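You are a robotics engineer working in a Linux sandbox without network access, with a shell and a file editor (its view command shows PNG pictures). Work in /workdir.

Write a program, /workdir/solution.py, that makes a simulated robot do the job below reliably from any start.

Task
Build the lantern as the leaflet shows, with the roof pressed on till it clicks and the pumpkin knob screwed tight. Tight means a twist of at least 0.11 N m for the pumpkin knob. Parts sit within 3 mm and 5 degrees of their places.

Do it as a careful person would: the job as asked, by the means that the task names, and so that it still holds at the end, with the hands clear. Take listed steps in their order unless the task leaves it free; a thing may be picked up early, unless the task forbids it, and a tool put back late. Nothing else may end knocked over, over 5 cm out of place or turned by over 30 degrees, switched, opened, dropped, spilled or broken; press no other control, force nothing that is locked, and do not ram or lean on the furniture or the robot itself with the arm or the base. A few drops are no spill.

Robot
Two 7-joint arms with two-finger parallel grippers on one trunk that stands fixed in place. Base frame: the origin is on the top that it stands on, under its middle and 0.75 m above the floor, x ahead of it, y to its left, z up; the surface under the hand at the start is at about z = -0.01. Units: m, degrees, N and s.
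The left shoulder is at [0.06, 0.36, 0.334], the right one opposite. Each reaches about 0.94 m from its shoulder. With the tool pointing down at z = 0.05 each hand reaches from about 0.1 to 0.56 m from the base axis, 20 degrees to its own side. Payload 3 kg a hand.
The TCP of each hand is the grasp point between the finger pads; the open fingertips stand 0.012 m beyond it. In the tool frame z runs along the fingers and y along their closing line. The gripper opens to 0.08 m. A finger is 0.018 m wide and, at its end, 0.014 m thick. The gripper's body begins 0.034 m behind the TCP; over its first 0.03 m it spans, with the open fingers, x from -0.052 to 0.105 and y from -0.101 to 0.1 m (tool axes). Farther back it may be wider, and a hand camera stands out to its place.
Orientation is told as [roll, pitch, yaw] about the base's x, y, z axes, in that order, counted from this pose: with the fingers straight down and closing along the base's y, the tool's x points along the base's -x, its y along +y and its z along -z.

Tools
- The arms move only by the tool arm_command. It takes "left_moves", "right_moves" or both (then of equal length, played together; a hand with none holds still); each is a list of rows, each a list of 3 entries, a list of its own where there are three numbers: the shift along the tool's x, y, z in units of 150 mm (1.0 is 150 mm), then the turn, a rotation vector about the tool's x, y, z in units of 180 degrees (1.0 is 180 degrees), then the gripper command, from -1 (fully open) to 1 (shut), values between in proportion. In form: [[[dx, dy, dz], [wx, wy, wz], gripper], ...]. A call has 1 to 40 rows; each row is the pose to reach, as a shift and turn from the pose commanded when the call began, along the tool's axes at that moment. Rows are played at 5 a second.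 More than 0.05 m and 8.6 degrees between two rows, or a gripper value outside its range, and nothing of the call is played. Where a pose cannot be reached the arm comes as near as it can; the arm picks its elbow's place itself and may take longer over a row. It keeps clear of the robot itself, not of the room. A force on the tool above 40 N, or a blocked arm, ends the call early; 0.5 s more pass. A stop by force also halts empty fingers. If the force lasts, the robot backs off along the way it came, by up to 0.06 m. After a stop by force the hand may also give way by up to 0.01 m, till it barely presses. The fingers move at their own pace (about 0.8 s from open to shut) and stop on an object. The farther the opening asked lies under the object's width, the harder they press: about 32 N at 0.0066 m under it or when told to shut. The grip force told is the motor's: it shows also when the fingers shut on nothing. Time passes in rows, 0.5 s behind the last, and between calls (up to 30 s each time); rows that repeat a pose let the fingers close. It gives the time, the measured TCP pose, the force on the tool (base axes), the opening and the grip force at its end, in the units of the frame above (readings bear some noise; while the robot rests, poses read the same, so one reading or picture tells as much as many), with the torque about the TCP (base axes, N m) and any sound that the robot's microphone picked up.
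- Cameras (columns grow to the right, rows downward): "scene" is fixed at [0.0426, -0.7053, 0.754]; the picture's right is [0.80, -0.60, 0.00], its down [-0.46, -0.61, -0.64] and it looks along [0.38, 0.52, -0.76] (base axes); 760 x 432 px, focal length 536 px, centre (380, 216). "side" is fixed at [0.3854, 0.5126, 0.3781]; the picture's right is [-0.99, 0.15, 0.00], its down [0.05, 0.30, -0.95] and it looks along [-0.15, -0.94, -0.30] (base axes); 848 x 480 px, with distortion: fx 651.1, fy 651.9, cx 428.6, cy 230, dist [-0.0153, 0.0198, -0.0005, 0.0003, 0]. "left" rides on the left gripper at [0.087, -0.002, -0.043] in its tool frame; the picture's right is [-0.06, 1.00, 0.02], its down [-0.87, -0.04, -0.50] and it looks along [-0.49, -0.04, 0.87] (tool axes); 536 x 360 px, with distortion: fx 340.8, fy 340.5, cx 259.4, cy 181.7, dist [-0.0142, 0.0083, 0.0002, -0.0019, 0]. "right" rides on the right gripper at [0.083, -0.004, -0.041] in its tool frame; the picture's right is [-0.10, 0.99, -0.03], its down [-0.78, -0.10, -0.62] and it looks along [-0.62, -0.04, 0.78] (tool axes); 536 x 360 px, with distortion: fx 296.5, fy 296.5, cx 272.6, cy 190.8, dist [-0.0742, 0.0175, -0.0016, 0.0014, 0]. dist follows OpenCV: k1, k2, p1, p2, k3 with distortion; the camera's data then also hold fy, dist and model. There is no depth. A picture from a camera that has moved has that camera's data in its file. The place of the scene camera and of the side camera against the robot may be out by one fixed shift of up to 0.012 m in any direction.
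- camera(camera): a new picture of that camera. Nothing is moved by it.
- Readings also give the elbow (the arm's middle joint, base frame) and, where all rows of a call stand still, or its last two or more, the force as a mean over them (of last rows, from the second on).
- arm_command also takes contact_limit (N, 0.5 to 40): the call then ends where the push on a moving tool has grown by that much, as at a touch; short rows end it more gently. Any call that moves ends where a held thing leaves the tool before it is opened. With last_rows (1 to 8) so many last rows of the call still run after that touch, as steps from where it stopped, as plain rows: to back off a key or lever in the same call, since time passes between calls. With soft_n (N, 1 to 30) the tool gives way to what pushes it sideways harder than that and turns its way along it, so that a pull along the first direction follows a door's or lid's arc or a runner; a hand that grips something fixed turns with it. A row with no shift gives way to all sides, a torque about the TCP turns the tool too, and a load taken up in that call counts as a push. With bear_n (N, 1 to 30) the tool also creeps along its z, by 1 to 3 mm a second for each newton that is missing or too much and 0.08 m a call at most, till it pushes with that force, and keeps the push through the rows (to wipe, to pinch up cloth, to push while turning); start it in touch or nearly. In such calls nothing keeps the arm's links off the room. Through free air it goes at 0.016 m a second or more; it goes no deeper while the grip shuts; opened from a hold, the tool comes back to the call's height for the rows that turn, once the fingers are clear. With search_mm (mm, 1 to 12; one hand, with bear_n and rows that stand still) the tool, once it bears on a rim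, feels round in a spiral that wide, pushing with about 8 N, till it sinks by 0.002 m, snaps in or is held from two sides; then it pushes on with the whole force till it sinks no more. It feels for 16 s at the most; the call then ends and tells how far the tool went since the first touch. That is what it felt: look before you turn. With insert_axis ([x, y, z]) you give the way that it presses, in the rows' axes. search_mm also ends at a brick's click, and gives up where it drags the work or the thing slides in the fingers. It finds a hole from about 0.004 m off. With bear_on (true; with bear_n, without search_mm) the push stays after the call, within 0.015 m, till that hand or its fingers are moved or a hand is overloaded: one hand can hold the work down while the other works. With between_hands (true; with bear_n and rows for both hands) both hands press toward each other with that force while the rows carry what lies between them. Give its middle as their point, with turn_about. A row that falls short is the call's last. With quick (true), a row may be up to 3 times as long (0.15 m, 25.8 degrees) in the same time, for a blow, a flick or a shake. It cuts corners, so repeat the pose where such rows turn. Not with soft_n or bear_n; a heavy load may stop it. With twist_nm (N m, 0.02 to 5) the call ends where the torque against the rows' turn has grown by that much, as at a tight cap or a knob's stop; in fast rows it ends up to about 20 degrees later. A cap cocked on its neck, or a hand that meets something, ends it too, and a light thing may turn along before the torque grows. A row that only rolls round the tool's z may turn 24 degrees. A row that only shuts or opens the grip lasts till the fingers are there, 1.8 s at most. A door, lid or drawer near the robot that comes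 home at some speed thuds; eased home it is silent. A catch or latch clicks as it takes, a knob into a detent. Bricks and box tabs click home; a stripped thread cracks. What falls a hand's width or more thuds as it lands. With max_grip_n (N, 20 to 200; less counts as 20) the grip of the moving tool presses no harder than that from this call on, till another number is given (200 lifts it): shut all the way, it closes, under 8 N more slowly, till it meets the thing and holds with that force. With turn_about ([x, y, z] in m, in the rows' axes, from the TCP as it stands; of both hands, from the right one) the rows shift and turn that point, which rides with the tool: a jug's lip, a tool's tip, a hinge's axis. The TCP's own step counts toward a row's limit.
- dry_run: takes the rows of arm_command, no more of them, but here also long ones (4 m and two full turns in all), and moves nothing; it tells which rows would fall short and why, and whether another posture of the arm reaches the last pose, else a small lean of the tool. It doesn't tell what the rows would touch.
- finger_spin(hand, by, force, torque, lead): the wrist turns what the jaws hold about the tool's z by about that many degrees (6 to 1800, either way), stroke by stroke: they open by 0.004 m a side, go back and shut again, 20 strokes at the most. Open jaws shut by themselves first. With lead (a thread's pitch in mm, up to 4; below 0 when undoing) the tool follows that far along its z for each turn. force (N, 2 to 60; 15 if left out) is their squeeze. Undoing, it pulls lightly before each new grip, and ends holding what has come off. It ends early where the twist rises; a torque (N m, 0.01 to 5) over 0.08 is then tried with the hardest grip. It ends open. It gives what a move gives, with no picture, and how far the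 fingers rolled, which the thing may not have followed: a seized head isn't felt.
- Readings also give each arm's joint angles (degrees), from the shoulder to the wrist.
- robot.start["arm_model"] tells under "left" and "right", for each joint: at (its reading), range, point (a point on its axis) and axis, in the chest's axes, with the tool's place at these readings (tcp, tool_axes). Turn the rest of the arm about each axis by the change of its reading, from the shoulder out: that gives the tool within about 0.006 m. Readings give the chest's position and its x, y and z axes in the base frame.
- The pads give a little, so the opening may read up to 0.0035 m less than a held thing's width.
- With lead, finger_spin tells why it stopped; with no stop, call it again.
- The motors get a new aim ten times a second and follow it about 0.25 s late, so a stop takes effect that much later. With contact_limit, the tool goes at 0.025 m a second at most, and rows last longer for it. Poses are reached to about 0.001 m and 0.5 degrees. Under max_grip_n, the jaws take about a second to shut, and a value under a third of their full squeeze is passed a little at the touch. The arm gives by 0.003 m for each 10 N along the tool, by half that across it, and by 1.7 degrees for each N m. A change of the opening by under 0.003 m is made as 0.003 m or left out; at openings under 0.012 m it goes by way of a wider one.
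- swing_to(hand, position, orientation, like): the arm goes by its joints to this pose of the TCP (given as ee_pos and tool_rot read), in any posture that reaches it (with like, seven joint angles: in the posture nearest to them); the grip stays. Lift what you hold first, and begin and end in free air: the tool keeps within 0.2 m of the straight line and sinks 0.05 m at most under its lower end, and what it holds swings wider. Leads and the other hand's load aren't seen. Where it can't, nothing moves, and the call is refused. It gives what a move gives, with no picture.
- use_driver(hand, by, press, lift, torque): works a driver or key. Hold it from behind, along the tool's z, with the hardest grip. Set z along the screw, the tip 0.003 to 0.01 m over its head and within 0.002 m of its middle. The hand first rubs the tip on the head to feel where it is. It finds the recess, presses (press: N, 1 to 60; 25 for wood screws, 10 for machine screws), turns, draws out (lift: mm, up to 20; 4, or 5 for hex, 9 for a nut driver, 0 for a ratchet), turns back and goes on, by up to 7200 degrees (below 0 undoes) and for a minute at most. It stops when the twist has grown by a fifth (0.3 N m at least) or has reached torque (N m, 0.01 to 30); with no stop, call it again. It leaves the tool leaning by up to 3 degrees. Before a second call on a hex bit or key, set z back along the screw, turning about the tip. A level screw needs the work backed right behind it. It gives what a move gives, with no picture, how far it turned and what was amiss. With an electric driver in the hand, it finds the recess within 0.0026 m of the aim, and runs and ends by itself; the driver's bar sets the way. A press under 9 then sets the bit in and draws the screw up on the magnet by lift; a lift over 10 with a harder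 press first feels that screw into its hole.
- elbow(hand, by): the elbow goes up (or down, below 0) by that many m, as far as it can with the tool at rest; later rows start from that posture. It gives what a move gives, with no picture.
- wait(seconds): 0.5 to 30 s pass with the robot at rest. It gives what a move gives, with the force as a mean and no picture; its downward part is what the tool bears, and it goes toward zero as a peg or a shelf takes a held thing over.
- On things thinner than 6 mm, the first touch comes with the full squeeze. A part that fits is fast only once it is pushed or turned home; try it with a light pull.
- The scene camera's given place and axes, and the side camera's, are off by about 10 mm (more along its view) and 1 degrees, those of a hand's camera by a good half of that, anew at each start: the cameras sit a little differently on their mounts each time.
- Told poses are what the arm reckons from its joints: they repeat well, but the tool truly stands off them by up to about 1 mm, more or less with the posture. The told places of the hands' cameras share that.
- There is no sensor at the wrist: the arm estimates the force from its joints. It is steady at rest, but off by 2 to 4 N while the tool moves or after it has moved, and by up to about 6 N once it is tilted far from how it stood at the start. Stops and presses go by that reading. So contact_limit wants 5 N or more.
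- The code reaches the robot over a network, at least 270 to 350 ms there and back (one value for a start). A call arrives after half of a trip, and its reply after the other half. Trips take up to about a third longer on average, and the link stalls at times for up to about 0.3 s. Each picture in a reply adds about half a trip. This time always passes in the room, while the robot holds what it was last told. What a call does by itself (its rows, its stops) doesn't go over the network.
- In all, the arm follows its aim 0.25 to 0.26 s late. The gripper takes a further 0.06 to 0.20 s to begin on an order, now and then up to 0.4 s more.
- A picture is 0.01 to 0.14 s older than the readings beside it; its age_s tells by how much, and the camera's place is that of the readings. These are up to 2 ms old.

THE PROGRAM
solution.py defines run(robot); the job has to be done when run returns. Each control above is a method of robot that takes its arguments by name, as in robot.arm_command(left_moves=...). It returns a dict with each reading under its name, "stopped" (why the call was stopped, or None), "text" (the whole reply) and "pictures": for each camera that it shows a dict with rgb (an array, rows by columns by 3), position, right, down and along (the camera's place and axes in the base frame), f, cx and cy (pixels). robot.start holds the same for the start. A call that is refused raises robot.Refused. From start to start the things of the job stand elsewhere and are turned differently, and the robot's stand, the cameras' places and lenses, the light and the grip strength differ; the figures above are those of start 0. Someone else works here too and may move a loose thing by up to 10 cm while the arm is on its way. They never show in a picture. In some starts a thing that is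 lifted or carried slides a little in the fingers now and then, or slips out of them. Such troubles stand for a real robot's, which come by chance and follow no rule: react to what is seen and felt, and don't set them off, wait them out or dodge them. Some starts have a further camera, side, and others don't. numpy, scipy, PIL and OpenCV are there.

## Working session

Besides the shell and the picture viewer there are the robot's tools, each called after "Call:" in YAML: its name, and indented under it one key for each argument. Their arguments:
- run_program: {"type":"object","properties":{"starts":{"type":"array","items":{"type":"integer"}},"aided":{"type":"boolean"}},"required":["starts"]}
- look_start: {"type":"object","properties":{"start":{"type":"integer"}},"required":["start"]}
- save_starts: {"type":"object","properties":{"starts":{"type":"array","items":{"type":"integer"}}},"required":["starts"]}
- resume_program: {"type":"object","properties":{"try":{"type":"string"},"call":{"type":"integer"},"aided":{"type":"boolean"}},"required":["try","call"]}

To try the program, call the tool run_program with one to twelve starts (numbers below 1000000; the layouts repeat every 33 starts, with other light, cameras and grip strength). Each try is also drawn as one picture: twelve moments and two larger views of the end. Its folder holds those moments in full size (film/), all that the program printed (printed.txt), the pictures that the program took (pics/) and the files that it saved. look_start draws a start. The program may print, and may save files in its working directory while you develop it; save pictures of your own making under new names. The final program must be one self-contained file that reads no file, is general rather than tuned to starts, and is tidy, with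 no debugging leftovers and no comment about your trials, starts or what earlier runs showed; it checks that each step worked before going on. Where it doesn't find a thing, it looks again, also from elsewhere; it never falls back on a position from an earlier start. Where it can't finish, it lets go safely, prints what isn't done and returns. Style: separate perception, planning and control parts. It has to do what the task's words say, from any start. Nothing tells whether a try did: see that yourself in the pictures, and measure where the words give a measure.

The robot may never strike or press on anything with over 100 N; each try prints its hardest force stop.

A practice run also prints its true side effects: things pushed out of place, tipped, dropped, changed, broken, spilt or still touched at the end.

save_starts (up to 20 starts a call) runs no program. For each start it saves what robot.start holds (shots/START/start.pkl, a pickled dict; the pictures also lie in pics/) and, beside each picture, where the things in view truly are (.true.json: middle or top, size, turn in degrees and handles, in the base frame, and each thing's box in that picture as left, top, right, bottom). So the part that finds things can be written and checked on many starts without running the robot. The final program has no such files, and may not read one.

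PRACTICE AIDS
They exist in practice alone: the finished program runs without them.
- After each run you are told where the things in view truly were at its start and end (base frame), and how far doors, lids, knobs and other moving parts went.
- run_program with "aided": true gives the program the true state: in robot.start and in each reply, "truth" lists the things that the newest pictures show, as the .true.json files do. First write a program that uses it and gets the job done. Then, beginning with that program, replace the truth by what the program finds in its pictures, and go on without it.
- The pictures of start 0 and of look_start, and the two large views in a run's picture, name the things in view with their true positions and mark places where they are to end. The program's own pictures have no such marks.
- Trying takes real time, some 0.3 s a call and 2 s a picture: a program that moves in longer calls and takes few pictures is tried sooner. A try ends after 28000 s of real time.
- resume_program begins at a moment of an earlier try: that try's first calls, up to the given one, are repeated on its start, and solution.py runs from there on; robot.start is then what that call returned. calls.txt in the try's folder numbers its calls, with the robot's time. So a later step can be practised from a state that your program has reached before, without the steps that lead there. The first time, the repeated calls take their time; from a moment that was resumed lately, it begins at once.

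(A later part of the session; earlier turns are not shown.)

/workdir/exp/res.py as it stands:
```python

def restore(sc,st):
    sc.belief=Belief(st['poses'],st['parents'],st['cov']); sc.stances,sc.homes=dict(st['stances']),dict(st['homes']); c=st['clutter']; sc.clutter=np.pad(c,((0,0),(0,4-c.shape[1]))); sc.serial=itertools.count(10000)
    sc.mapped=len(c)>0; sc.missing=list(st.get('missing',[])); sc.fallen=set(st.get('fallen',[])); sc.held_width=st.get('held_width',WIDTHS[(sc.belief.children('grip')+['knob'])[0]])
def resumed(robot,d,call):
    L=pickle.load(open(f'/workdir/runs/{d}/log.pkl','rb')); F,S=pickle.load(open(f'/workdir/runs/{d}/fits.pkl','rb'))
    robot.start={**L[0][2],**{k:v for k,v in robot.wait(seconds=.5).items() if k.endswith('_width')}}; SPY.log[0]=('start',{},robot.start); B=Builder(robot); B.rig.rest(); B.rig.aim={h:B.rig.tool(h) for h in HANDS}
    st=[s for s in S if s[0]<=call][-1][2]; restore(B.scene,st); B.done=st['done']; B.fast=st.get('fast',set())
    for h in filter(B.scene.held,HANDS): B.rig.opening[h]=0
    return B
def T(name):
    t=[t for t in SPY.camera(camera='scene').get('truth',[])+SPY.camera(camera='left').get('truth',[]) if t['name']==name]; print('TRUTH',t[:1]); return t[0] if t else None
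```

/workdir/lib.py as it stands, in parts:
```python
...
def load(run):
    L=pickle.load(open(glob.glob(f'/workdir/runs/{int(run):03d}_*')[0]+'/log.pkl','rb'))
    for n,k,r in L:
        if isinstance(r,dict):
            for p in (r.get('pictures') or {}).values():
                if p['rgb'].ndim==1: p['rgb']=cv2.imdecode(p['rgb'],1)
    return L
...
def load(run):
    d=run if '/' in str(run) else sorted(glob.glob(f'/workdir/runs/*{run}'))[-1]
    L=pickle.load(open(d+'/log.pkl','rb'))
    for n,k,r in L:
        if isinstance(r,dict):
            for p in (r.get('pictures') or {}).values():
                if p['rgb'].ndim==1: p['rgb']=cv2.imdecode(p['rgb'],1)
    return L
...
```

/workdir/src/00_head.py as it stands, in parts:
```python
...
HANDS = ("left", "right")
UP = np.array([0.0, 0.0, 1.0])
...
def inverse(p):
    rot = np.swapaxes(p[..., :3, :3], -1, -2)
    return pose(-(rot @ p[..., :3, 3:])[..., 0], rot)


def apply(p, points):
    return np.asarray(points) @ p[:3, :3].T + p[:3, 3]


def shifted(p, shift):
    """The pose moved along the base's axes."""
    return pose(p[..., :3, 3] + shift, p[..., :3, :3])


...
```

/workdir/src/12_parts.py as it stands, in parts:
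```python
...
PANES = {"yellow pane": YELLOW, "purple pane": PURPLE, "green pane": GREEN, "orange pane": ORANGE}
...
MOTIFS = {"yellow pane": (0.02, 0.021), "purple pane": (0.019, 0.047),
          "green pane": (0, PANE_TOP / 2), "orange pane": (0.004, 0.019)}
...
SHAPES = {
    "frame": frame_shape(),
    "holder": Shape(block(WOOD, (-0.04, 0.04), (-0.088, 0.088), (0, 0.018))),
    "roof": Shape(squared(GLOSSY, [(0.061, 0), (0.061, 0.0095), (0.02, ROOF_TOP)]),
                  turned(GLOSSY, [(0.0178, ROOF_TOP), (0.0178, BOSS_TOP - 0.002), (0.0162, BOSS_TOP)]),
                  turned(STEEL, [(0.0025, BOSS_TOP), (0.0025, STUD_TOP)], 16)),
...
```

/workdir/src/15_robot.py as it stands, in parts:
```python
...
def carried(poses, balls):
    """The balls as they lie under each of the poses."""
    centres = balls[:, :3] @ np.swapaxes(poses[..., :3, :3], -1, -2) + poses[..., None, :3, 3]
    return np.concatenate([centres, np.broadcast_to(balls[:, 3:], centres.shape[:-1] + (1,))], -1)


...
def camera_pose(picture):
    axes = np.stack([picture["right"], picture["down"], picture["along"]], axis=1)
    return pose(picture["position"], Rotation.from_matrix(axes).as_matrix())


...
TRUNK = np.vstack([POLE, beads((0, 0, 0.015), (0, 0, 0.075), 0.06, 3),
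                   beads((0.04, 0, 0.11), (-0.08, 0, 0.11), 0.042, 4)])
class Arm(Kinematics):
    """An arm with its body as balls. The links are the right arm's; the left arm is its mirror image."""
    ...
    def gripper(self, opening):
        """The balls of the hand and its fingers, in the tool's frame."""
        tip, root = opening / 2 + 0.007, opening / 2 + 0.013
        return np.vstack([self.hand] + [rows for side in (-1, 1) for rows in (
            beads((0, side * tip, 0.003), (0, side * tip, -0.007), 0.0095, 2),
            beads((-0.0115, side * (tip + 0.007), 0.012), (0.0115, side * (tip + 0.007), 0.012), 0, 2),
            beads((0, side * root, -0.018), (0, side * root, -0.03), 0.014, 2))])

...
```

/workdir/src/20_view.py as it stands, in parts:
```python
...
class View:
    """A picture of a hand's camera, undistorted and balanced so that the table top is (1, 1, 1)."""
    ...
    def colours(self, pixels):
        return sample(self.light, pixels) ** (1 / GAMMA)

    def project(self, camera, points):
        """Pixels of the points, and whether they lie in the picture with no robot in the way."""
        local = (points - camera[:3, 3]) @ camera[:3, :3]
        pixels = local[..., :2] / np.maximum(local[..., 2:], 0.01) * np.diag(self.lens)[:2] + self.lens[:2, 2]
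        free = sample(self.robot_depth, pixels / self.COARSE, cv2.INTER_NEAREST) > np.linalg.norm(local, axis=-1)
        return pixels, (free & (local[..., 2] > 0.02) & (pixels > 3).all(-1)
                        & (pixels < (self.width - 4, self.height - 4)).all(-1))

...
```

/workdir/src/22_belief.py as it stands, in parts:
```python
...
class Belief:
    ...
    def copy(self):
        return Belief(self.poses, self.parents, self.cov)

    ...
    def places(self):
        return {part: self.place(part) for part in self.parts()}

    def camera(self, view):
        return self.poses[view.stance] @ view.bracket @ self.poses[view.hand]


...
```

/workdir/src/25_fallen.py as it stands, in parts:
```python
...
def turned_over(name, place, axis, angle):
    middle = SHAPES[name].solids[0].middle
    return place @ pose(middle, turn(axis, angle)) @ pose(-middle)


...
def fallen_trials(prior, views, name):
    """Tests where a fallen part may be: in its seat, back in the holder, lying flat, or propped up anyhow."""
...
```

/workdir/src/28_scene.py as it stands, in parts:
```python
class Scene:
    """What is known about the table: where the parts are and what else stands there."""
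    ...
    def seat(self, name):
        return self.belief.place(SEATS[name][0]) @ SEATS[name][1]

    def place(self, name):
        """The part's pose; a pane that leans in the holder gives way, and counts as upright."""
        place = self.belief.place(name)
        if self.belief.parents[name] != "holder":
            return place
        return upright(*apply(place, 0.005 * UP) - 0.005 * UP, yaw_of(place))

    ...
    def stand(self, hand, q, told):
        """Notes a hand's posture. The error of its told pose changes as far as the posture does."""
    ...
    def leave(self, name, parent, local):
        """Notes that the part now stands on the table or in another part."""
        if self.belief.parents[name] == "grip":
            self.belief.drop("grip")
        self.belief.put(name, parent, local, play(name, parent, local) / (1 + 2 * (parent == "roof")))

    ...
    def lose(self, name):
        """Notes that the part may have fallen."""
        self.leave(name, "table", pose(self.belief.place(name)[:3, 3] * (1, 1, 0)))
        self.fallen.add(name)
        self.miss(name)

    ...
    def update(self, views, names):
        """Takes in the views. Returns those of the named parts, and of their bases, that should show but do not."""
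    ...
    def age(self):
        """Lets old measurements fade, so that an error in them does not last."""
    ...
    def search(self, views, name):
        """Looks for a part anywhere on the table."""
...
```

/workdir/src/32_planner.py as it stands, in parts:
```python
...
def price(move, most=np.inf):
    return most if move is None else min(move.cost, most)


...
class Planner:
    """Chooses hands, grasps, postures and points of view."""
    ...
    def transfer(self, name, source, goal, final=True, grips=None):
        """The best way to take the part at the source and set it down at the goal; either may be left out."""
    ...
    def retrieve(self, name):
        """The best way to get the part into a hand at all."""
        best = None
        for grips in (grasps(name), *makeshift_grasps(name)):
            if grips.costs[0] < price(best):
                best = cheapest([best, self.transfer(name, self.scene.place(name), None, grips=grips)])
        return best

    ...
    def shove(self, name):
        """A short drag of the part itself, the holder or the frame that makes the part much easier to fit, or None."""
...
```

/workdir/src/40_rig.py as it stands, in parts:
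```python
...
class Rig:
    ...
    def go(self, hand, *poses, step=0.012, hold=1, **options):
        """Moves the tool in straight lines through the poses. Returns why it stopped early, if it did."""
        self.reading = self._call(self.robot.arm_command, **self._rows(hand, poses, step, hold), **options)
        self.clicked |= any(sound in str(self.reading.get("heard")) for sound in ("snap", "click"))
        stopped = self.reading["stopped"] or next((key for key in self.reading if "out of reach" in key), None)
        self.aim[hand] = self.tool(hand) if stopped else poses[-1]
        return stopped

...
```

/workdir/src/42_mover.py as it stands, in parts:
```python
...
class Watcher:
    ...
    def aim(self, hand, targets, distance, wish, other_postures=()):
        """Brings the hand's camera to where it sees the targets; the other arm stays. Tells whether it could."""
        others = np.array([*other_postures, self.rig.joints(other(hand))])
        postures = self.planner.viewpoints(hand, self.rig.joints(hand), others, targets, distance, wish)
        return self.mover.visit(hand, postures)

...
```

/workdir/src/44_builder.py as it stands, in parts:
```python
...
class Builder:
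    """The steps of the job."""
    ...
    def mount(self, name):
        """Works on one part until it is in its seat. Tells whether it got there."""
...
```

View /workdir/v/a.png

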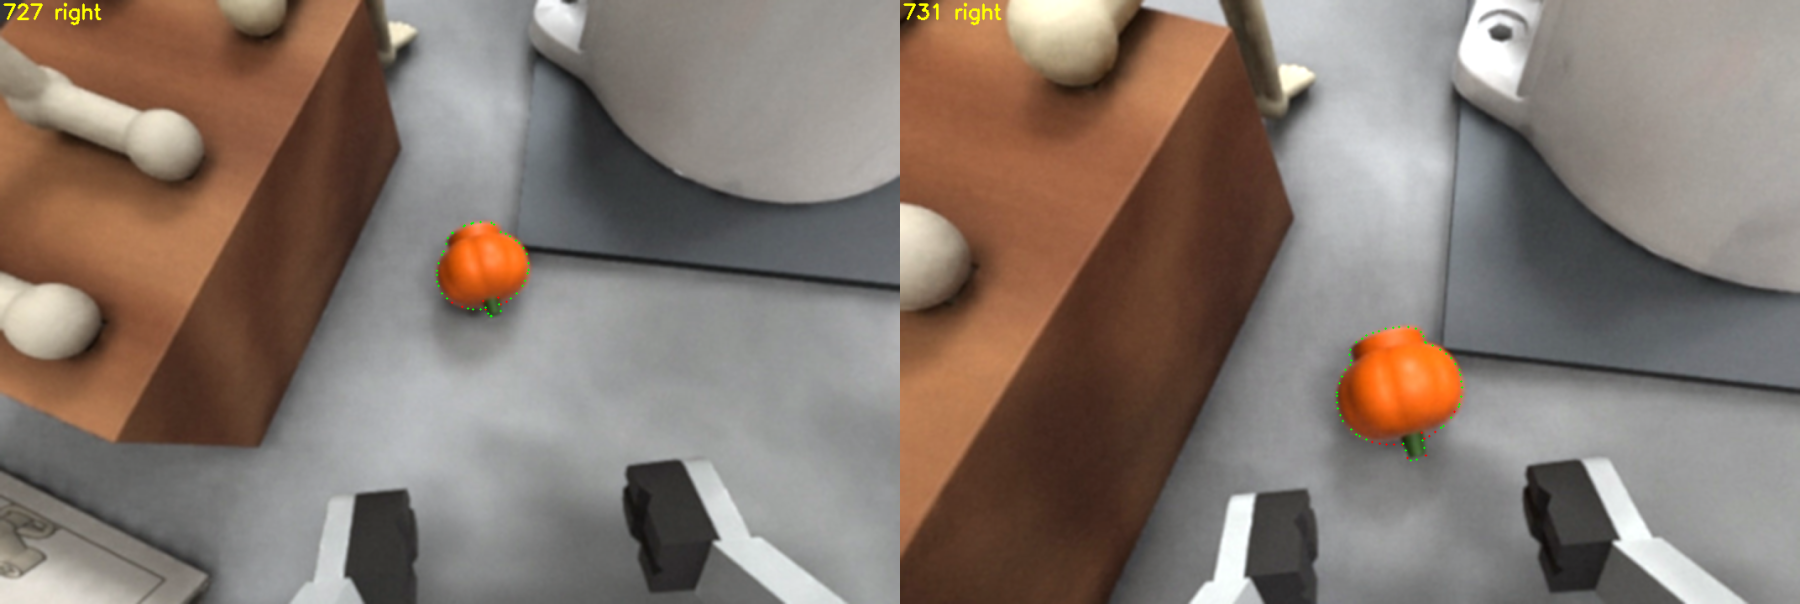

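```bash
cd /workdir && cat > pics.py <<'EOF'
import cv2,glob,numpy as np,sys,os
d,a,b=sys.argv[1],int(sys.argv[2]),int(sys.argv[3]); step=int(sys.argv[4]) if len(sys.argv)>4 else 1
F=sorted((int(os.path.basename(f).split('_')[0]),f) for f in glob.glob(f'runs/{d}/pics/*.png'))
ims=[]
for n,f in [x for x in F if a<=x[0]<=b][::step][:12]:
    im=cv2.resize(cv2.imread(f),(536,360)); cv2.putText(im,f.split('/')[-1],(5,15),0,.5,(0,0,255),1); ims.append(im)
while len(ims)%3: ims.append(ims[0]*0)
cv2.imwrite('v/a.png',np.vstack([np.hstack(ims[i:i+3]) for i in range(0,len(ims),3)]))
EOF
python3 pics.py 044_start236 120 146
```

```text
(no output)
```

View /workdir/v/a.png

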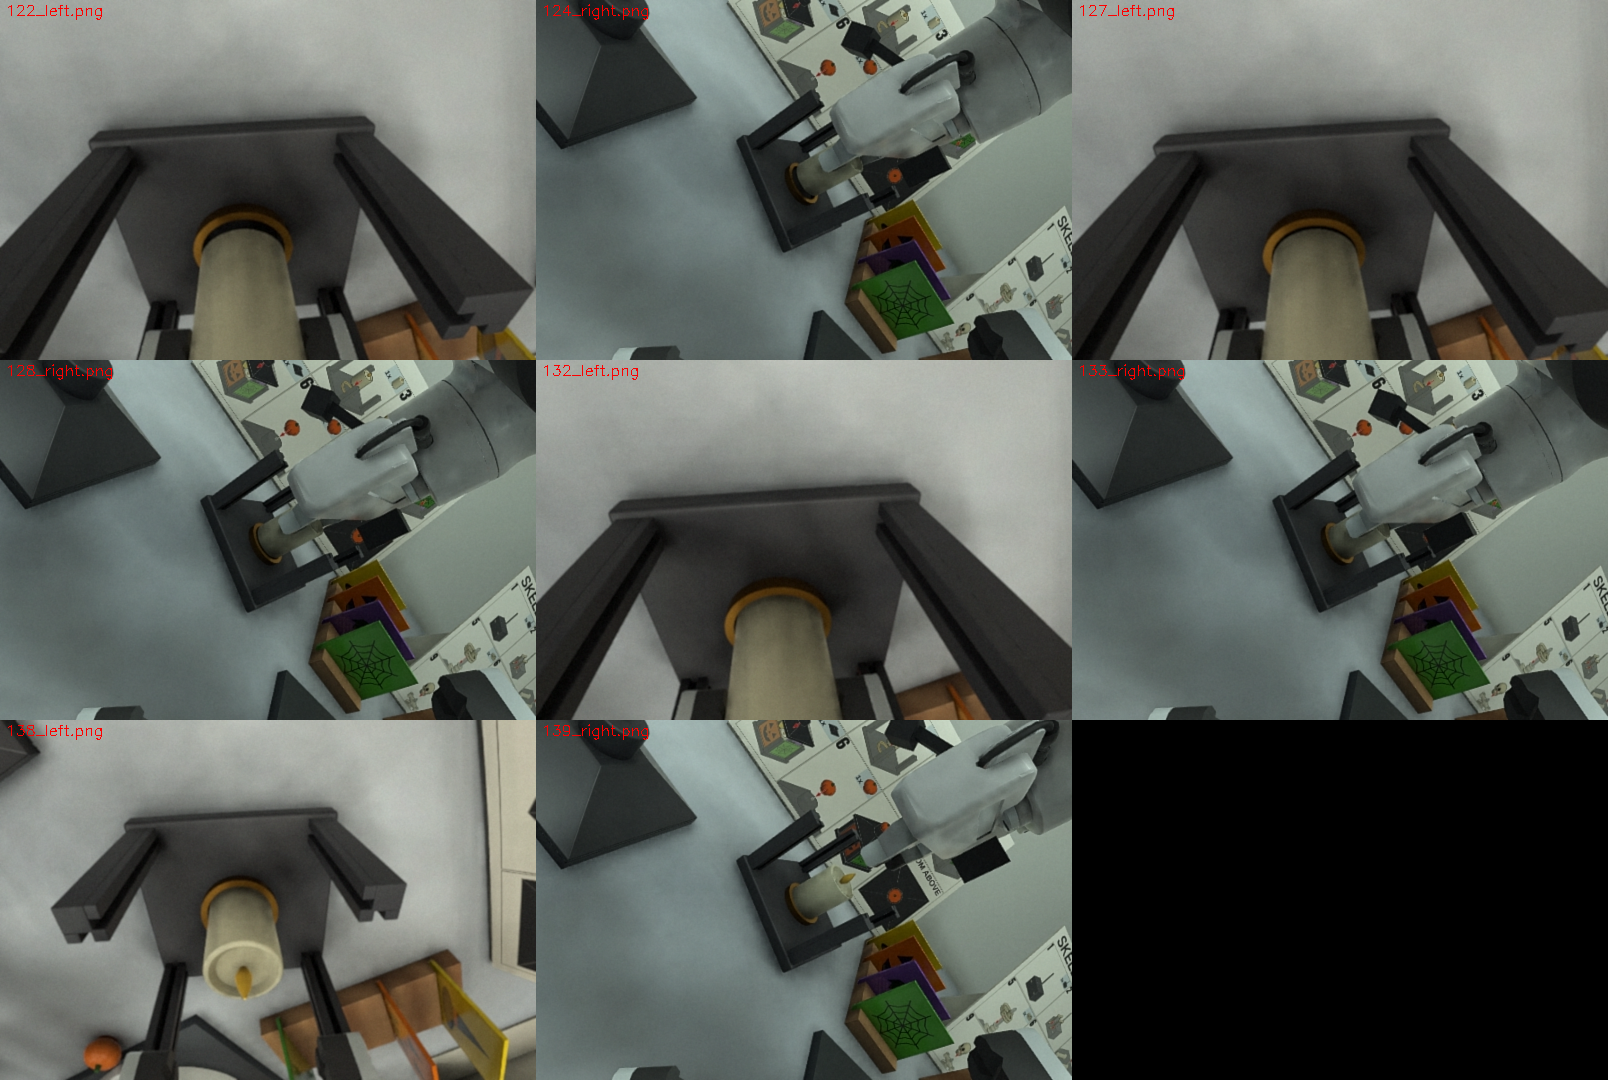

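```bash
cd /workdir && python3 pics.py 044_start236 140 182
```

```text
(no output)
```

View /workdir/v/a.png

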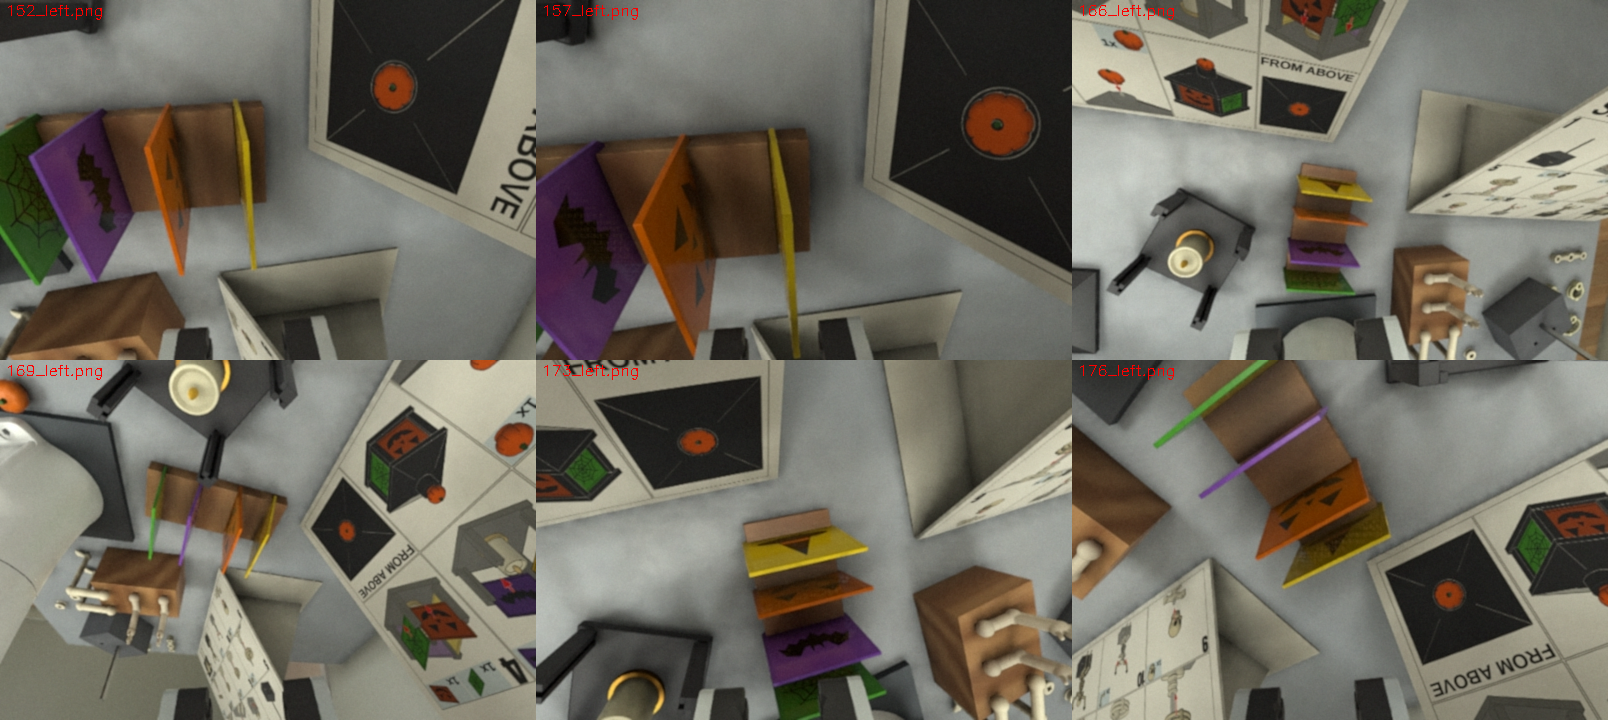

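```bash
cd /workdir && cat > exp/x9.py <<'EOF'

Builder.PATIENCE=7
def _build(self):
    for hand in HANDS:
        tool = self.rig.aim[hand]
        self.rig.go(hand, shifted(tool, max(0.42 - tool[2, 3], 0) * UP), step=0.03)
    self.mount('candle'); self.mount('yellow pane')
Builder.build=_build
EOF
./mk exp/dev.py exp/x9.py && echo ok
```

```text
ok
```

Call:
run_program:
  starts: [236]
  aided: true

```text
start 236: the program ran to its end; ended at 268 s after 164 calls; force stops 0; side effects: none; picture: runs/045_start236/film.png
truly, at the start (base frame, m): lantern frame middle [0.258, -0.186, 0.036], turned -121.0 degrees; battery candle middle [0.11, -0.17, 0.026], turned -59.0 degrees; orange pane middle [0.304, -0.359, 0.035], turned -98.0 degrees; green pane middle [0.213, -0.346, 0.035], turned 82.0 degrees; purple pane middle [0.254, -0.352, 0.035], turned -98.0 degrees; yellow pane middle [0.349, -0.366, 0.035], turned 82.0 degrees; lantern roof middle [0.172, 0.011, 0.021], turned -7.0 degrees; pumpkin knob middle [0.067, -0.241, 0.005], turned 132.0 degrees; skeleton arm middle [0.216, -0.521, 0.086], turned -90.0 degrees; lantern leaflet middle [0.521, -0.176, 0.123], turned -97.0 degrees; skeleton arm middle [0.172, -0.521, 0.086], turned -90.0 degrees; limb holder middle [0.172, -0.525, 0.025], turned -90.0 degrees; skeleton leaflet middle [0.373, -0.714, 0.123], turned -94.0 degrees; pane holder middle [0.279, -0.356, -0.001], turned 82.0 degrees; skeleton leg middle [0.095, -0.502, 0.035], turned -90.0 degrees; skeleton leg middle [0.095, -0.55, 0.035], turned -90.0 degrees
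truly, at the end (base frame, m): lantern frame middle [0.258, -0.186, 0.036], turned -121.0 degrees; battery candle middle [0.259, -0.186, 0.04], turned 60.0 degrees; orange pane middle [0.304, -0.359, 0.035], turned -99.0 degrees; green pane middle [0.213, -0.346, 0.035], turned 81.0 degrees; purple pane middle [0.254, -0.352, 0.035], turned -99.0 degrees; yellow pane middle [0.217, -0.161, 0.043], turned 59.0 degrees; lantern roof middle [0.172, 0.011, 0.021], turned -7.0 degrees; pumpkin knob middle [0.067, -0.241, 0.005], turned 132.0 degrees; pane holder middle [0.279, -0.356, -0.001], turned 81.0 degrees; lantern leaflet middle [0.521, -0.176, 0.123], turned -97.0 degrees; skeleton arm middle [0.216, -0.521, 0.086], turned -90.0 degrees; skeleton arm middle [0.172, -0.521, 0.086], turned -90.0 degrees; thumb knob middle [0.402, 0.1, 0.01], turned 57.0 degrees; limb holder middle [0.172, -0.525, 0.025], turned -90.0 degrees; skeleton leg middle [0.095, -0.502, 0.035], turned -90.0 degrees; green spider leg middle [0.222, 0.213, 0.023], turned -90.0 degrees
```

```bash
cd /workdir && grep -v "^  #" runs/045_start236/printed.txt | grep -A60 "STEP yellow" | cut -c1-260 | head -60
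```

```text
STEP yellow pane at 121 cpu 19
  PLAN yellow pane [('left', 'yellow', 2.5, 3, [0.0, 0.0, 71.0], [0.0, 0.0, -1.0], [-70, 64, 2, -57, -2, 121, 31]), None]
  update frame=10/15~5 holder=74/83~4 *yellow=57/82~23 purple=60/63~1 green=21/27~3 orange=52/83~28
  update holder=80/82~0 *yellow=77/103~23 purple=32/36~0 orange=38/41~1
STEP yellow pane at 139 cpu 23
  update *frame=225/250~8+109/160~50 holder=78/83~0+11/14~3 purple=36/42~3+27/29~1 green=42/47~5+18/18~0 orange=33/49~14+16/16~0 roof=44/44~0+54/54~0 knob=16/19~3+18/18~0 candle=36/44~8+34/42~2 *yellow=43/71~25+71/72~0
  misfit yellow pane [[-0.04, -0.49, -25.66], [0.03, -0.53, -25.5], [-0.0, -0.51, -25.58], [-0.0, -0.51, -25.58]]
  update *frame=246/274~16+113/160~46 holder=83/86~0+11/14~3 purple=37/42~3+27/29~1 green=38/43~3+18/18~0 orange=28/37~8+16/16~0 roof=42/42~0+38/38~0 knob=18/20~2+18/18~0 candle=45/51~6+32/42~4 *yellow=44/71~24+66/70~3
  misfit yellow pane [[-0.47, 0.31, -4.44], [-0.27, 0.19, -4.22], [-0.37, 0.24, -4.33], [-0.37, 0.25, -4.33]]
  update *frame=252/278~15+108/155~46 holder=83/86~0+11/14~3 purple=36/40~2+28/29~0 green=33/41~4+18/18~0 orange=27/37~9+16/16~0 roof=41/41~0+38/38~0 knob=13/16~3+17/18~1 candle=44/50~6+35/42~1 *yellow=43/71~25+68/69~1
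  misfit yellow pane [[0.1, 0.13, 0.23], [-0.02, 0.2, -0.27], [0.04, 0.17, -0.02], [0.04, 0.17, -0.02]]
  update *frame=257/287~19+111/154~42 holder=85/88~0+12/14~2 purple=36/38~0+27/29~1 green=31/39~4+18/18~0 orange=26/37~9+16/16~0 roof=41/41~0+35/35~0 knob=18/19~1+18/18~0 candle=46/53~7+35/42~1 *yellow=39/67~27+64/65~1
  depth yellow pane [[0.1, 0.22, 4.2], [-0.02, 0.29, 3.66], [0.04, 0.26, 3.93], [0.04, 0.25, 3.93]]
  update frame=297/336~38+93/139~42 holder=81/86~1+12/14~2 purple=27/31~2+27/29~1 green=28/33~2+18/18~0 orange=24/33~9+16/16~0 roof=38/38~0+40/40~0 knob=18/20~2+17/18~1 candle=43/58~13+34/42~2 *yellow=40/67~27+25/27~0
  seated yellow pane [[0.0, -0.03, -0.15], [0.01, -0.04, -0.16], [0.01, -0.04, -0.16], [0.01, -0.04, -0.16]]
Not fitted: purple pane, green pane, orange pane, roof, knob
                                                                                                                                                                                                                                                                    
```

```bash
cd /workdir && cat > exp/x4.py <<'EOF'

def _run(robot):
    B=resumed(robot,'045_start236',121); B.scene.lose('yellow pane'); B.PATIENCE=4
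    B.mount('yellow pane'); print(B.done)
    b=B.scene.belief
    for p in PANES: print(p,b.parents[p],b.place(p).round(3).tolist())
EOF
./mk exp/dev.py exp/res.py exp/x4.py && echo ok
```

```text
ok
```

Call:
resume_program:
  try: "044_start236"
  call: 132
  aided: true

```text
start 236: the program ran to its end; ended at 311 s after 50 calls; force stops 0; side effects: none; picture: runs/046_start236/film.png
truly, at the start (base frame, m): lantern frame middle [0.258, -0.186, 0.036], turned -121.0 degrees; battery candle middle [0.11, -0.17, 0.026], turned -59.0 degrees; orange pane middle [0.304, -0.359, 0.035], turned -98.0 degrees; green pane middle [0.213, -0.346, 0.035], turned 82.0 degrees; purple pane middle [0.254, -0.352, 0.035], turned -98.0 degrees; yellow pane middle [0.349, -0.366, 0.035], turned 82.0 degrees; lantern roof middle [0.172, 0.011, 0.021], turned -7.0 degrees; pumpkin knob middle [0.067, -0.241, 0.005], turned 132.0 degrees; skeleton arm middle [0.216, -0.521, 0.086], turned -90.0 degrees; lantern leaflet middle [0.521, -0.176, 0.123], turned -97.0 degrees; skeleton arm middle [0.172, -0.521, 0.086], turned -90.0 degrees; limb holder middle [0.172, -0.525, 0.025], turned -90.0 degrees; skeleton leaflet middle [0.373, -0.714, 0.123], turned -94.0 degrees; pane holder middle [0.279, -0.356, -0.001], turned 82.0 degrees; skeleton leg middle [0.095, -0.502, 0.035], turned -90.0 degrees; skeleton leg middle [0.095, -0.55, 0.035], turned -90.0 degrees
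truly, at the end (base frame, m): lantern frame middle [0.258, -0.186, 0.036], turned -121.0 degrees; battery candle middle [0.258, -0.186, 0.04], turned 60.0 degrees; orange pane middle [0.304, -0.359, 0.035], turned -98.0 degrees; green pane middle [0.213, -0.346, 0.035], turned 82.0 degrees; purple pane middle [0.254, -0.352, 0.035], turned -98.0 degrees; yellow pane middle [0.217, -0.16, 0.043], turned 59.0 degrees; lantern roof middle [0.172, 0.011, 0.021], turned -7.0 degrees; pumpkin knob middle [0.067, -0.241, 0.005], turned 132.0 degrees; pane holder middle [0.279, -0.356, -0.001], turned 82.0 degrees; lantern leaflet middle [0.521, -0.176, 0.123], turned -97.0 degrees; skeleton arm middle [0.216, -0.521, 0.086], turned -90.0 degrees; skeleton arm middle [0.172, -0.521, 0.086], turned -90.0 degrees; thumb knob middle [0.402, 0.1, 0.01], turned 57.0 degrees; limb holder middle [0.172, -0.525, 0.025], turned -90.0 degrees; skeleton leg middle [0.095, -0.502, 0.035], turned -90.0 degrees; green spider leg middle [0.222, 0.213, 0.023], turned -90.0 degrees
```

```bash
cd /workdir && d=$(ls -td runs/*/ | head -1); echo $d; grep -v "^  #" $d/printed.txt | cut -c1-260 | head -40
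```

```text
runs/046_start236/
STEP yellow pane at 2 cpu 0
  find yellow pane [0.88 0.67 0.64 0.58]
  find yellow pane [1.11 0.84 0.7  0.36]
STEP yellow pane at 14 cpu 3
  PLAN yellow pane [('left', 'yellow', 2.3, 3, [0.0, 0.0, 71.0], [0.0, 0.0, -1.0], [-70, 64, 2, -57, -2, 121, 31]), None]
  update frame=10/15~5 holder=72/79~2 purple=60/65~2 green=20/26~3 orange=55/83~25 *yellow=41/73~31
  update frame=10/15~5 holder=73/79~1 purple=60/65~2 green=19/25~3 orange=55/83~25 *yellow=40/73~32
  update frame=3/11~8 holder=72/75~0 purple=29/33~1 orange=37/39~1 *yellow=49/87~36
  update frame=3/11~8 holder=71/75~1 purple=29/33~1 orange=38/39~1 *yellow=49/87~36
STEP yellow pane at 25 cpu 7
  update *frame=228/251~8+111/161~49 holder=79/83~0+11/14~3 purple=33/41~5+28/29~0 green=43/47~4+18/18~0 orange=32/49~15+16/31~15 roof=44/44~0+54/54~0 knob=17/19~2+16/18~2 candle=31/44~13+34/42~2 *yellow=51/79~24+72/75~2
  misfit yellow pane [[-0.69, -0.27, -25.4], [-0.37, -0.46, -25.72], [-0.53, -0.37, -25.56], [-0.53, -0.36, -25.55]]
  update *frame=246/273~16+107/159~51 holder=82/86~0+12/14~2 purple=37/40~2+28/29~0 green=38/43~1+18/18~0 orange=28/37~8+15/31~16 roof=41/41~0+39/39~0 knob=18/19~1+16/18~2 candle=40/49~9+31/42~4 *yellow=50/79~25+69/73~2
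  misfit yellow pane [[0.69, 0.29, -3.81], [0.21, 0.58, -3.54], [0.45, 0.44, -3.67], [0.44, 0.43, -3.68]]
  update *frame=247/273~16+113/157~43 holder=83/86~0+11/14~3 purple=35/39~2+28/29~0 green=35/41~4+17/18~1 orange=28/37~8+17/31~14 roof=42/42~0+37/37~0 knob=15/17~2+16/18~2 candle=45/53~8+34/42~2 *yellow=53/79~22+71/73~1
  misfit yellow pane [[-0.08, 0.05, 0.1], [-0.07, 0.04, 0.11], [-0.08, 0.04, 0.11], [-0.08, 0.05, 0.1]]
  update *frame=254/283~18+110/156~45 holder=85/88~0+12/14~2 purple=31/35~2+28/29~0 green=32/39~4+18/18~0 orange=27/37~9+17/31~14 roof=41/41~0+35/35~0 knob=17/18~1+16/18~2 candle=45/52~7+33/42~3 *yellow=51/73~22+65/69~4
  depth yellow pane [[0.17, -0.28, 4.22], [0.2, -0.3, 4.23], [0.19, -0.29, 4.23], [0.19, -0.29, 4.22]]
  update frame=295/334~37+94/140~41 holder=84/87~1+12/14~2 purple=26/30~2+28/29~0 green=28/33~2+17/18~1 orange=24/33~9+16/16~0 roof=40/40~0+40/40~0 knob=19/20~1+16/18~2 candle=42/55~11+34/42~2 *yellow=36/66~30+26/27~0
  seated yellow pane [[0.01, -0.11, -0.19], [0.06, -0.13, -0.25], [0.04, -0.12, -0.21], [0.04, -0.12, -0.22]]
['candle', 'yellow pane']
yellow pane frame [[0.518, -0.855, -0.002, 0.217], [0.855, 0.518, 0.002, -0.16], [-0.001, -0.002, 1.0, 0.005], [0.0, 0.0, 0.0, 1.0]]
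purple pane holder [[0.144, -0.988, -0.057, 0.256], [0.99, 0.144, 0.008, -0.352], [0.001, -0.058, 0.998, -0.004], [0.0, 0.0, 0.0, 1.0]]
green pane holder [[0.146, -0.987, 0.067, 0.21], [0.989, 0.145, -0.014, -0.345], [0.004, 0.068, 0.998, -0.004], [0.0, 0.0, 0.0, 1.0]]
orange pane holder [[0.146, -0.987, 0.066, 0.302], [0.989, 0.145, -0.007, -0.359], [-0.002, 0.067, 0.998, -0.004], [0.0, 0.0, 0.0, 1.0]]
                                                                                                                                                                                                                                                                    
```

```bash
cd /workdir && cat src/20_view.py | sed -n 1,114p | grep -n "def __init__" -A14 | head -40; sed -n 1,55p src/24_search.py; cat runs/044_start236/pics/166_left.json; awk '{print $4}' runs/044_start236/calls.txt | sed -n 146,290p | cut -c1 | tr -d '\n'; echo; awk 'NR>145 && NR<300 {if ($2-p>8) print $0, $2-p; p=$2}' runs/044_start236/calls.txt; grep -n "IN_HOLDER\|CONFIRMED" src/*.py | head -4; grep -n "^def play" -A16 src/*.py; grep -n "^def support" -A8 src/*.py
```

```text
47:    def __init__(self, picture, hand, stance, bracket, robot_balls, places):
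48-        told = camera_pose(picture)
49-        self.hand, self.stance, self.bracket = hand, stance, bracket
50-        self.lens = np.array([[picture["f"], 0, picture["cx"] - 0.5],
51-                              [0, picture.get("fy", picture["f"]), picture["cy"] - 0.5], [0, 0, 1]])
52-        self.height, self.width = picture["rgb"].shape[:2]
53-        maps = cv2.initUndistortRectifyMap(self.lens, np.asarray(picture.get("dist", np.zeros(5)), float),
54-                                           None, self.lens, (self.width, self.height), cv2.CV_32FC1)
55-        raw = cv2.remap(np.asarray(picture["rgb"], np.uint8), *maps, cv2.INTER_CUBIC,
56-                        borderMode=cv2.BORDER_REPLICATE)
57-        pixels = self.grid(self.COARSE)
58-        self.robot_depth = ball_depth(robot_balls, told[:3, 3], unit(self.rays(told, pixels))).astype(np.float32)
59-        spots, bare = self.on_level(told, pixels, 0.0), np.isinf(self.robot_depth)
60-        for name, place in places.items():
61-            bare[bare] = ~SHAPES[name].hides(apply(inverse(place), told[:3, 3]), apply(inverse(place), spots[bare]))
# What gives a part away from afar: colours, the height at which they show, and their patch's size.
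CUES = {"frame": ((GOLD, 0.02, 0.016), (BLACK, 0.014, 0.035)),
        "holder": tuple((colour, 0.055, 0.06) for colour in PANES.values()),
        "roof": ((BLACK, 0.015, 0.035),), "candle": ((CREAM, 0.035, 0.014),), "knob": ((ORANGE, 0.013, 0.011),),
        **{name: ((colour, 0.02, 0.03),) for name, colour in PANES.items()}}
SYMMETRY = {"frame": 4, "roof": 4, "candle": 24, "knob": 24, "holder": 2, **dict.fromkeys(PANES, 2)}
IN_HOLDER = spread(1.5, 0.7, 0.7, 5, 0.3, 0.7)
SEATED = spread(0.5, 0.5, 3, 0.7, 0.7, 0.5)
CONFIRMED, STILL_THERE = 0.55, 0.42  # shares of an outline: to find a part, and to keep it


def play(name, parent, local):
    """The doubt about a part at rest: it is small for the ways in which its support holds it."""
    if parent != "table":
        return IN_HOLDER if parent == "holder" else SEATED
    up = abs(local[2, :3])
    flat = up.max() > np.cos(0.3 * DEG) and apply(local, SHAPES[name].skin)[:, 2].min() < 0.002
    doubt = spread(*(6 - 5.8 * up), *(6 * up)) if flat else spread(6, 6, 6, 8, 8, 8)
    return doubt * (1, 1, 1, 1, 1, SYMMETRY[name] < 24)


def table_grid(corners, cell, z):
    xs, ys = (np.arange(low, high, cell) for low, high in np.transpose(corners))
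    return np.stack(np.meshgrid(xs, ys, [z], indexing="ij"), -1)[:, :, 0]


def colour_at(belief, views, colour, points):
    """How much the points show the colour, as a mean over the views that see them."""
    total, count = np.zeros((2,) + points.shape[:-1])
    for view in views:
        pixels, shown = view.project(belief.camera(view), points)
        if shown.any():
            total[shown] += likeness(colour, view.colours(pixels[shown]))
            count += shown
    return total / np.maximum(count, min(2, len(views)))


def likely_spots(belief, views, name, count, cell=0.005):
    """The places on the table that have the most of the part's colours in a patch of its size."""
    grid = table_grid(TABLE, cell, belief.place("table")[2, 3])
    cue = 1.0
    for colour, height, size in CUES[name]:
        like = colour_at(belief, views, colour, grid + height * UP)
        patch, around = (ndimage.gaussian_filter(like, k * size / cell) for k in (1, 1.8))
        cue = cue * np.maximum(patch - around, 0.1 * patch)
    peaks = (cue == ndimage.maximum_filter(cue, 9)) & (cue > 0.1 ** len(CUES[name]) * cue.max())
    return grid[peaks][np.argsort(-cue[peaks])[:count]]


def nearest_views(belief, views, spot, count):
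    """The views that show the place best."""
    ring = spot + turn(2, np.arange(8) * np.pi / 4) @ (0.04, 0, 0.03)
    merit = np.array([view.project(belief.camera(view), ring)[1].mean() ** 2
                      / np.linalg.norm(belief.camera(view)[:3, 3] - spot) for view in views])
    return [views[k] for k in np.argsort(-merit)[:count] if merit[k] > 0]
{"position": [0.3925, -0.2858, 0.3972], "right": [0.0175, -0.9751, 0.2212], "down": [-0.9915, 0.0116, 0.1298], "along": [-0.1291, -0.2216, -0.9666], "f": 286.9, "cx": 261.2, "cy": 181.6, "fy": 286.4, "dist": [-0.0521, 0.0038, -0.0005, 0.0007, 0], "model": "radial", "age_s": 0.045}sssswcswcswcswcswcswcswcswcswcswcswcswcswcswcswcswcswcswcswcswcswcssssswcswcswcswcswcswcswcswcswcswcswcswcswcswcswcswcswcswcswcswcsssswcswcswcswc
146 282.6 s swing_to 282.6
212 392.9 s swing_to 32.5
276 505.7 s swing_to 33.1
src/24_search.py:7:IN_HOLDER = spread(1.5, 0.7, 0.7, 5, 0.3, 0.7)
src/24_search.py:9:CONFIRMED, STILL_THERE = 0.55, 0.42  # shares of an outline: to find a part, and to keep it
src/24_search.py:15:        return IN_HOLDER if parent == "holder" else SEATED
src/24_search.py:81:        belief.put(pane, "holder", HOLDER_SLOTS[slot], IN_HOLDER)
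src/24_search.py:12:def play(name, parent, local):
src/24_search.py-13-    """The doubt about a part at rest: it is small for the ways in which its support holds it."""
src/24_search.py-14-    if parent != "table":
src/24_search.py-15-        return IN_HOLDER if parent == "holder" else SEATED
src/24_search.py-16-    up = abs(local[2, :3])
src/24_search.py-17-    flat = up.max() > np.cos(0.3 * DEG) and apply(local, SHAPES[name].skin)[:, 2].min() < 0.002
src/24_search.py-18-    doubt = spread(*(6 - 5.8 * up), *(6 * up)) if flat else spread(6, 6, 6, 8, 8, 8)
src/24_search.py-19-    return doubt * (1, 1, 1, 1, 1, SYMMETRY[name] < 24)
src/24_search.py-20-
src/24_search.py-21-
src/24_search.py-22-def table_grid(corners, cell, z):
src/24_search.py-23-    xs, ys = (np.arange(low, high, cell) for low, high in np.transpose(corners))
src/24_search.py-24-    return np.stack(np.meshgrid(xs, ys, [z], indexing="ij"), -1)[:, :, 0]
src/24_search.py-25-
src/24_search.py-26-
src/24_search.py-27-def colour_at(belief, views, colour, points):
src/24_search.py-28-    """How much the points show the colour, as a mean over the views that see them."""
src/22_belief.py:127:def support(counts, excuse=0.0):
src/22_belief.py-128-    """The share of an outline that was confirmed; a handful of points counts for little.
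src/22_belief.py-129-
src/22_belief.py-130-    Shadow, gloss or a backdrop of the same colour can hide an edge: that much of such points is excused.
src/22_belief.py-131-    """
src/22_belief.py-132-    confirmed, sought, edgeless = np.reshape(counts, (-1, 3)).sum(0)
src/22_belief.py-133-    return confirmed / (sought - excuse * edgeless + 5)
src/22_belief.py-134-
src/22_belief.py-135-
```

```bash
cd /workdir && cat > t39.py <<'EOF'
import glob,json,pickle,sys,time
src=''.join(open(f).read() for f in sorted(glob.glob('src/*.py'))); exec(src); exec(open('exp/res.py').read())
np.set_printoptions(suppress=True,linewidth=200,precision=3)
def DEBUG(*a): pass
L=pickle.load(open('runs/045_start236/log.pkl','rb')); F,S=pickle.load(open('runs/045_start236/fits.pkl','rb'))
arms={h:Arm(h,L[0][2]) for h in HANDS}; sc=Scene(); restore(sc,[s for s in S if s[0]<=121][-1][2]); P=Planner(arms,sc)
def view(n,k):
    f=glob.glob(f'runs/044_start236/pics/{n}_*.png')[0]; h=f[:-4].split('_')[-1]; p=json.load(open(f[:-3]+'json')); p['rgb']=cv2.imread(f)[...,::-1].copy()
    tool=camera_pose(p)@inverse(arms[h].bracket); st=sc.stand(h,np.ones(7)*k*0.3,tool)
    balls=np.vstack([TRUNK,arms['left'].foot,arms['right'].foot,carried(tool,arms[h].gripper(0.026))])
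    return View(p,h,st,arms[h].bracket,balls,sc.belief.places())
name='yellow pane'
for n in (152,157):
    v=[view(n,0)]; sc.age(); print(sc.update(v,[name]))
sc.lose(name)
for ns in ((166,169),(173,176)):
    V=[view(n,k+1) for k,n in enumerate(ns)]
    for share,b in fallen_trials(sc.belief,V,name):
        p=b.place(name); print(round(share,2),b.parents[name],apply(p,SHAPES[name].middle),p[:3,2],p[:3,1])
    sc.search(V,name); print('---',sc.belief.parents[name])
t=time.time(); print(price(P.transfer(name,sc.place(name),sc.seat(name))),price(P.retrieve(name)),time.time()-t)
EOF
python3 t39.py
```

```text
[]
[]
0.0 frame [ 0.217 -0.16   0.043] [ 0. -0.  1.] [-0.855  0.518  0.   ]
0.44 holder [ 0.343 -0.365  0.035] [-0.124  0.018  0.992] [-0.98   0.153 -0.125]
0.67 table [ 0.342 -0.364  0.036] [-0.151  0.025  0.988] [ 0.977 -0.146  0.153]
0.33 table [ 0.338 -0.364  0.029] [ 0. -0.  1.] [ 0.983 -0.181 -0.   ]
0.87 holder [ 0.342 -0.364  0.036] [-0.15   0.025  0.988] [ 0.977 -0.146  0.153]
0.58 table [ 0.344 -0.36   0.03 ] [ 0.149  0.989 -0.019] [ 0.977 -0.144  0.159]
0.35 table [ 0.337 -0.359  0.035] [ 0.178  0.984 -0.   ] [ 0.984 -0.178 -0.   ]
--- holder
0.0 frame [ 0.217 -0.16   0.043] [ 0. -0.  1.] [-0.855  0.518  0.   ]
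0.2 holder [ 0.347 -0.366  0.036] [-0.003 -0.001  1.   ] [-0.989  0.149 -0.003]
0.83 table [ 0.343 -0.365  0.034] [-0.154  0.022  0.988] [ 0.977 -0.144  0.156]
0.37 table [ 0.34  -0.365  0.029] [ 0. -0.  1.] [ 0.989 -0.145 -0.   ]
1.13 holder [ 0.343 -0.365  0.034] [-0.153  0.023  0.988] [ 0.977 -0.144  0.155]
0.7 table [ 0.343 -0.37   0.029] [-0.147 -0.989 -0.001] [ 0.978 -0.146  0.152]
0.24 table [ 0.338 -0.366  0.035] [-0.149 -0.989  0.   ] [ 0.989 -0.149  0.   ]
--- holder
2.362751899013374 1.490264395142619 1.9505865573883057
```

```bash
cd /workdir && cat >> t39.py <<'EOF'
b=sc.belief; place=b.place(name); spots = np.array([(side * MOTIFS[name][0], 0, MOTIFS[name][1]) for side in (-1, 1)])
for g in (place,turned_over(name,place,1,np.pi)):
    print([v.colours(v.project(b.camera(v),apply(g,spots))[0]).max(-1) for v in V])
for lab,g in (('as is',place),('upside down',turned_over(name,place,1,np.pi)),('side',turned_over(name,place,1,np.pi/2))):
    sc.leave(name,'table',inverse(b.place('table'))@g)
    for sc.caution in (1,0):
        t=time.time(); print(lab,sc.caution,price(P.transfer(name,sc.place(name),sc.seat(name))),price(P.retrieve(name)),round(time.time()-t,1))
    t=time.time(); print('shove',price(P.shove(name)),round(time.time()-t,1))
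EOF
python3 t39.py | tail -11; cat src/30_space.py | sed -n 1,75p
```

```text
[array([0.585, 0.547], dtype=float32), array([0.407, 0.349], dtype=float32)]
[array([1.005, 1.001], dtype=float32), array([0.572, 0.531], dtype=float32)]
as is 1 inf inf 0.7
as is 0 inf inf 0.8
shove inf 21.5
upside down 1 inf inf 0.7
upside down 0 inf inf 0.7
shove inf 19.7
side 1 inf inf 0.7
side 0 inf inf 0.7
shove inf 21.0
# ======================================================================================
# PLANNING
# ======================================================================================

def crowding(room, least, plenty):
    """A cost that is 0 with plenty of room, 1 with the least, and infinite below that."""
    return np.where(room < least, np.inf, ramp(room, plenty, least) ** 2)


def best_of_each(index, cost, count):
    """Positions of the cheapest finite entries for each value of the index."""
    order = np.lexsort((cost, index))
    rank = np.arange(len(order)) - np.searchsorted(index[order], index[order])
    return order[(rank < count) & np.isfinite(cost[order])]


def joint_steps(start, end, step=3 * DEG):
    return np.linspace(start, end, int(abs(end - start).max() / step) + 2)


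class Space:
    """Where one arm can go with its load, among points on the things and fixed balls of the robot."""

    PLENTY = 0.04

    def __init__(self, arm, opening, load, points, level, fixed, keep_out):
        self.arm, self.level, self.fixed, self.keep_out = arm, level, fixed, keep_out
        self.tool_balls, self.guard = np.vstack([arm.gripper(opening), *load]), arm.guard(opening)
        self.tree = cKDTree(points, balanced_tree=False)
        self.top = points[:, 2].max(initial=level)

    def gaps(self, balls):
        """The gap between each ball and the table with the things on it. The fingertips may graze the table."""
        gaps = np.minimum(balls[..., 2] - balls[..., 3] - self.level + 0.002 * (balls[..., 3] < 0.01), self.PLENTY)
        low = balls[..., 2] - balls[..., 3] < self.top + self.PLENTY
        for chosen in (low & (balls[..., 3] < 0.025), low & (balls[..., 3] >= 0.025)):
            if chosen.any():
                near = balls[chosen]
                distance = self.tree.query(near[:, :3], eps=0.02,
                                           distance_upper_bound=near[:, 3].max() + self.PLENTY)[0]
                gaps[chosen] = np.minimum(gaps[chosen], distance - near[:, 3])
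        return gaps

    def hand_room(self, tools):
        """The gap round the hand. The small balls are the fingertips, which need less of it."""
        balls = carried(tools, self.tool_balls)
        return np.min([(self.gaps(balls) * np.where(balls[..., 3] < 0.01, 3, 1)).min(-1),
                       between(balls, np.vstack([self.fixed, self.arm.foot])),
                       2 * outside(carried(tools, self.guard), self.keep_out)], axis=0)

    def arm_room(self, q):
        """The gap between the links and everything else, the arm's own hand included."""
        balls = self.arm.balls(q)
        links = balls[..., :Arm.LINK_BALLS, :]
        shoulder, forearm, wrist = links[..., :7, :], links[..., 15:, :], balls[..., 20:, :]
        return np.min([self.gaps(links[..., 7:, :]).min(-1), between(links, self.fixed),
                       between(forearm, self.arm.foot), outside(forearm, self.keep_out),
                       between(wrist, shoulder),
                       (np.minimum(balls[..., :2] - FENCE[0], FENCE[1] - balls[..., :2])
                        - balls[..., 3:]).min((-1, -2))], axis=0)

    def awkwardness(self, q, roll=0.0):
        """The cost of a posture by itself; the last joint is to have that much roll to spare."""
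        margins = np.minimum(q - self.arm.low, self.arm.high - q)
        margins[..., 6] -= roll
        return (crowding(margins, 1.5 * DEG, 20 * DEG).sum(-1) + crowding(-q[..., 3], 33 * DEG, 60 * DEG)
                + 0.25 * (q[..., 2] ** 2 + q[..., 4] ** 2) + 0.2 * ramp(margins[..., 6], 90 * DEG, 0))

    def reach(self, tracks, roll=0.0):
        """The cost of each track of tool poses, and the postures along it."""
        room = self.hand_room(tracks[:, -1])
        room[room > 0] = self.hand_room(tracks[room > 0]).min(1)
        crowded = 2 * crowding(room, 0.002, 0.025)
        live = np.flatnonzero(np.isfinite(crowded))
        index, q = self.arm.solve(tracks[live, -1])
```

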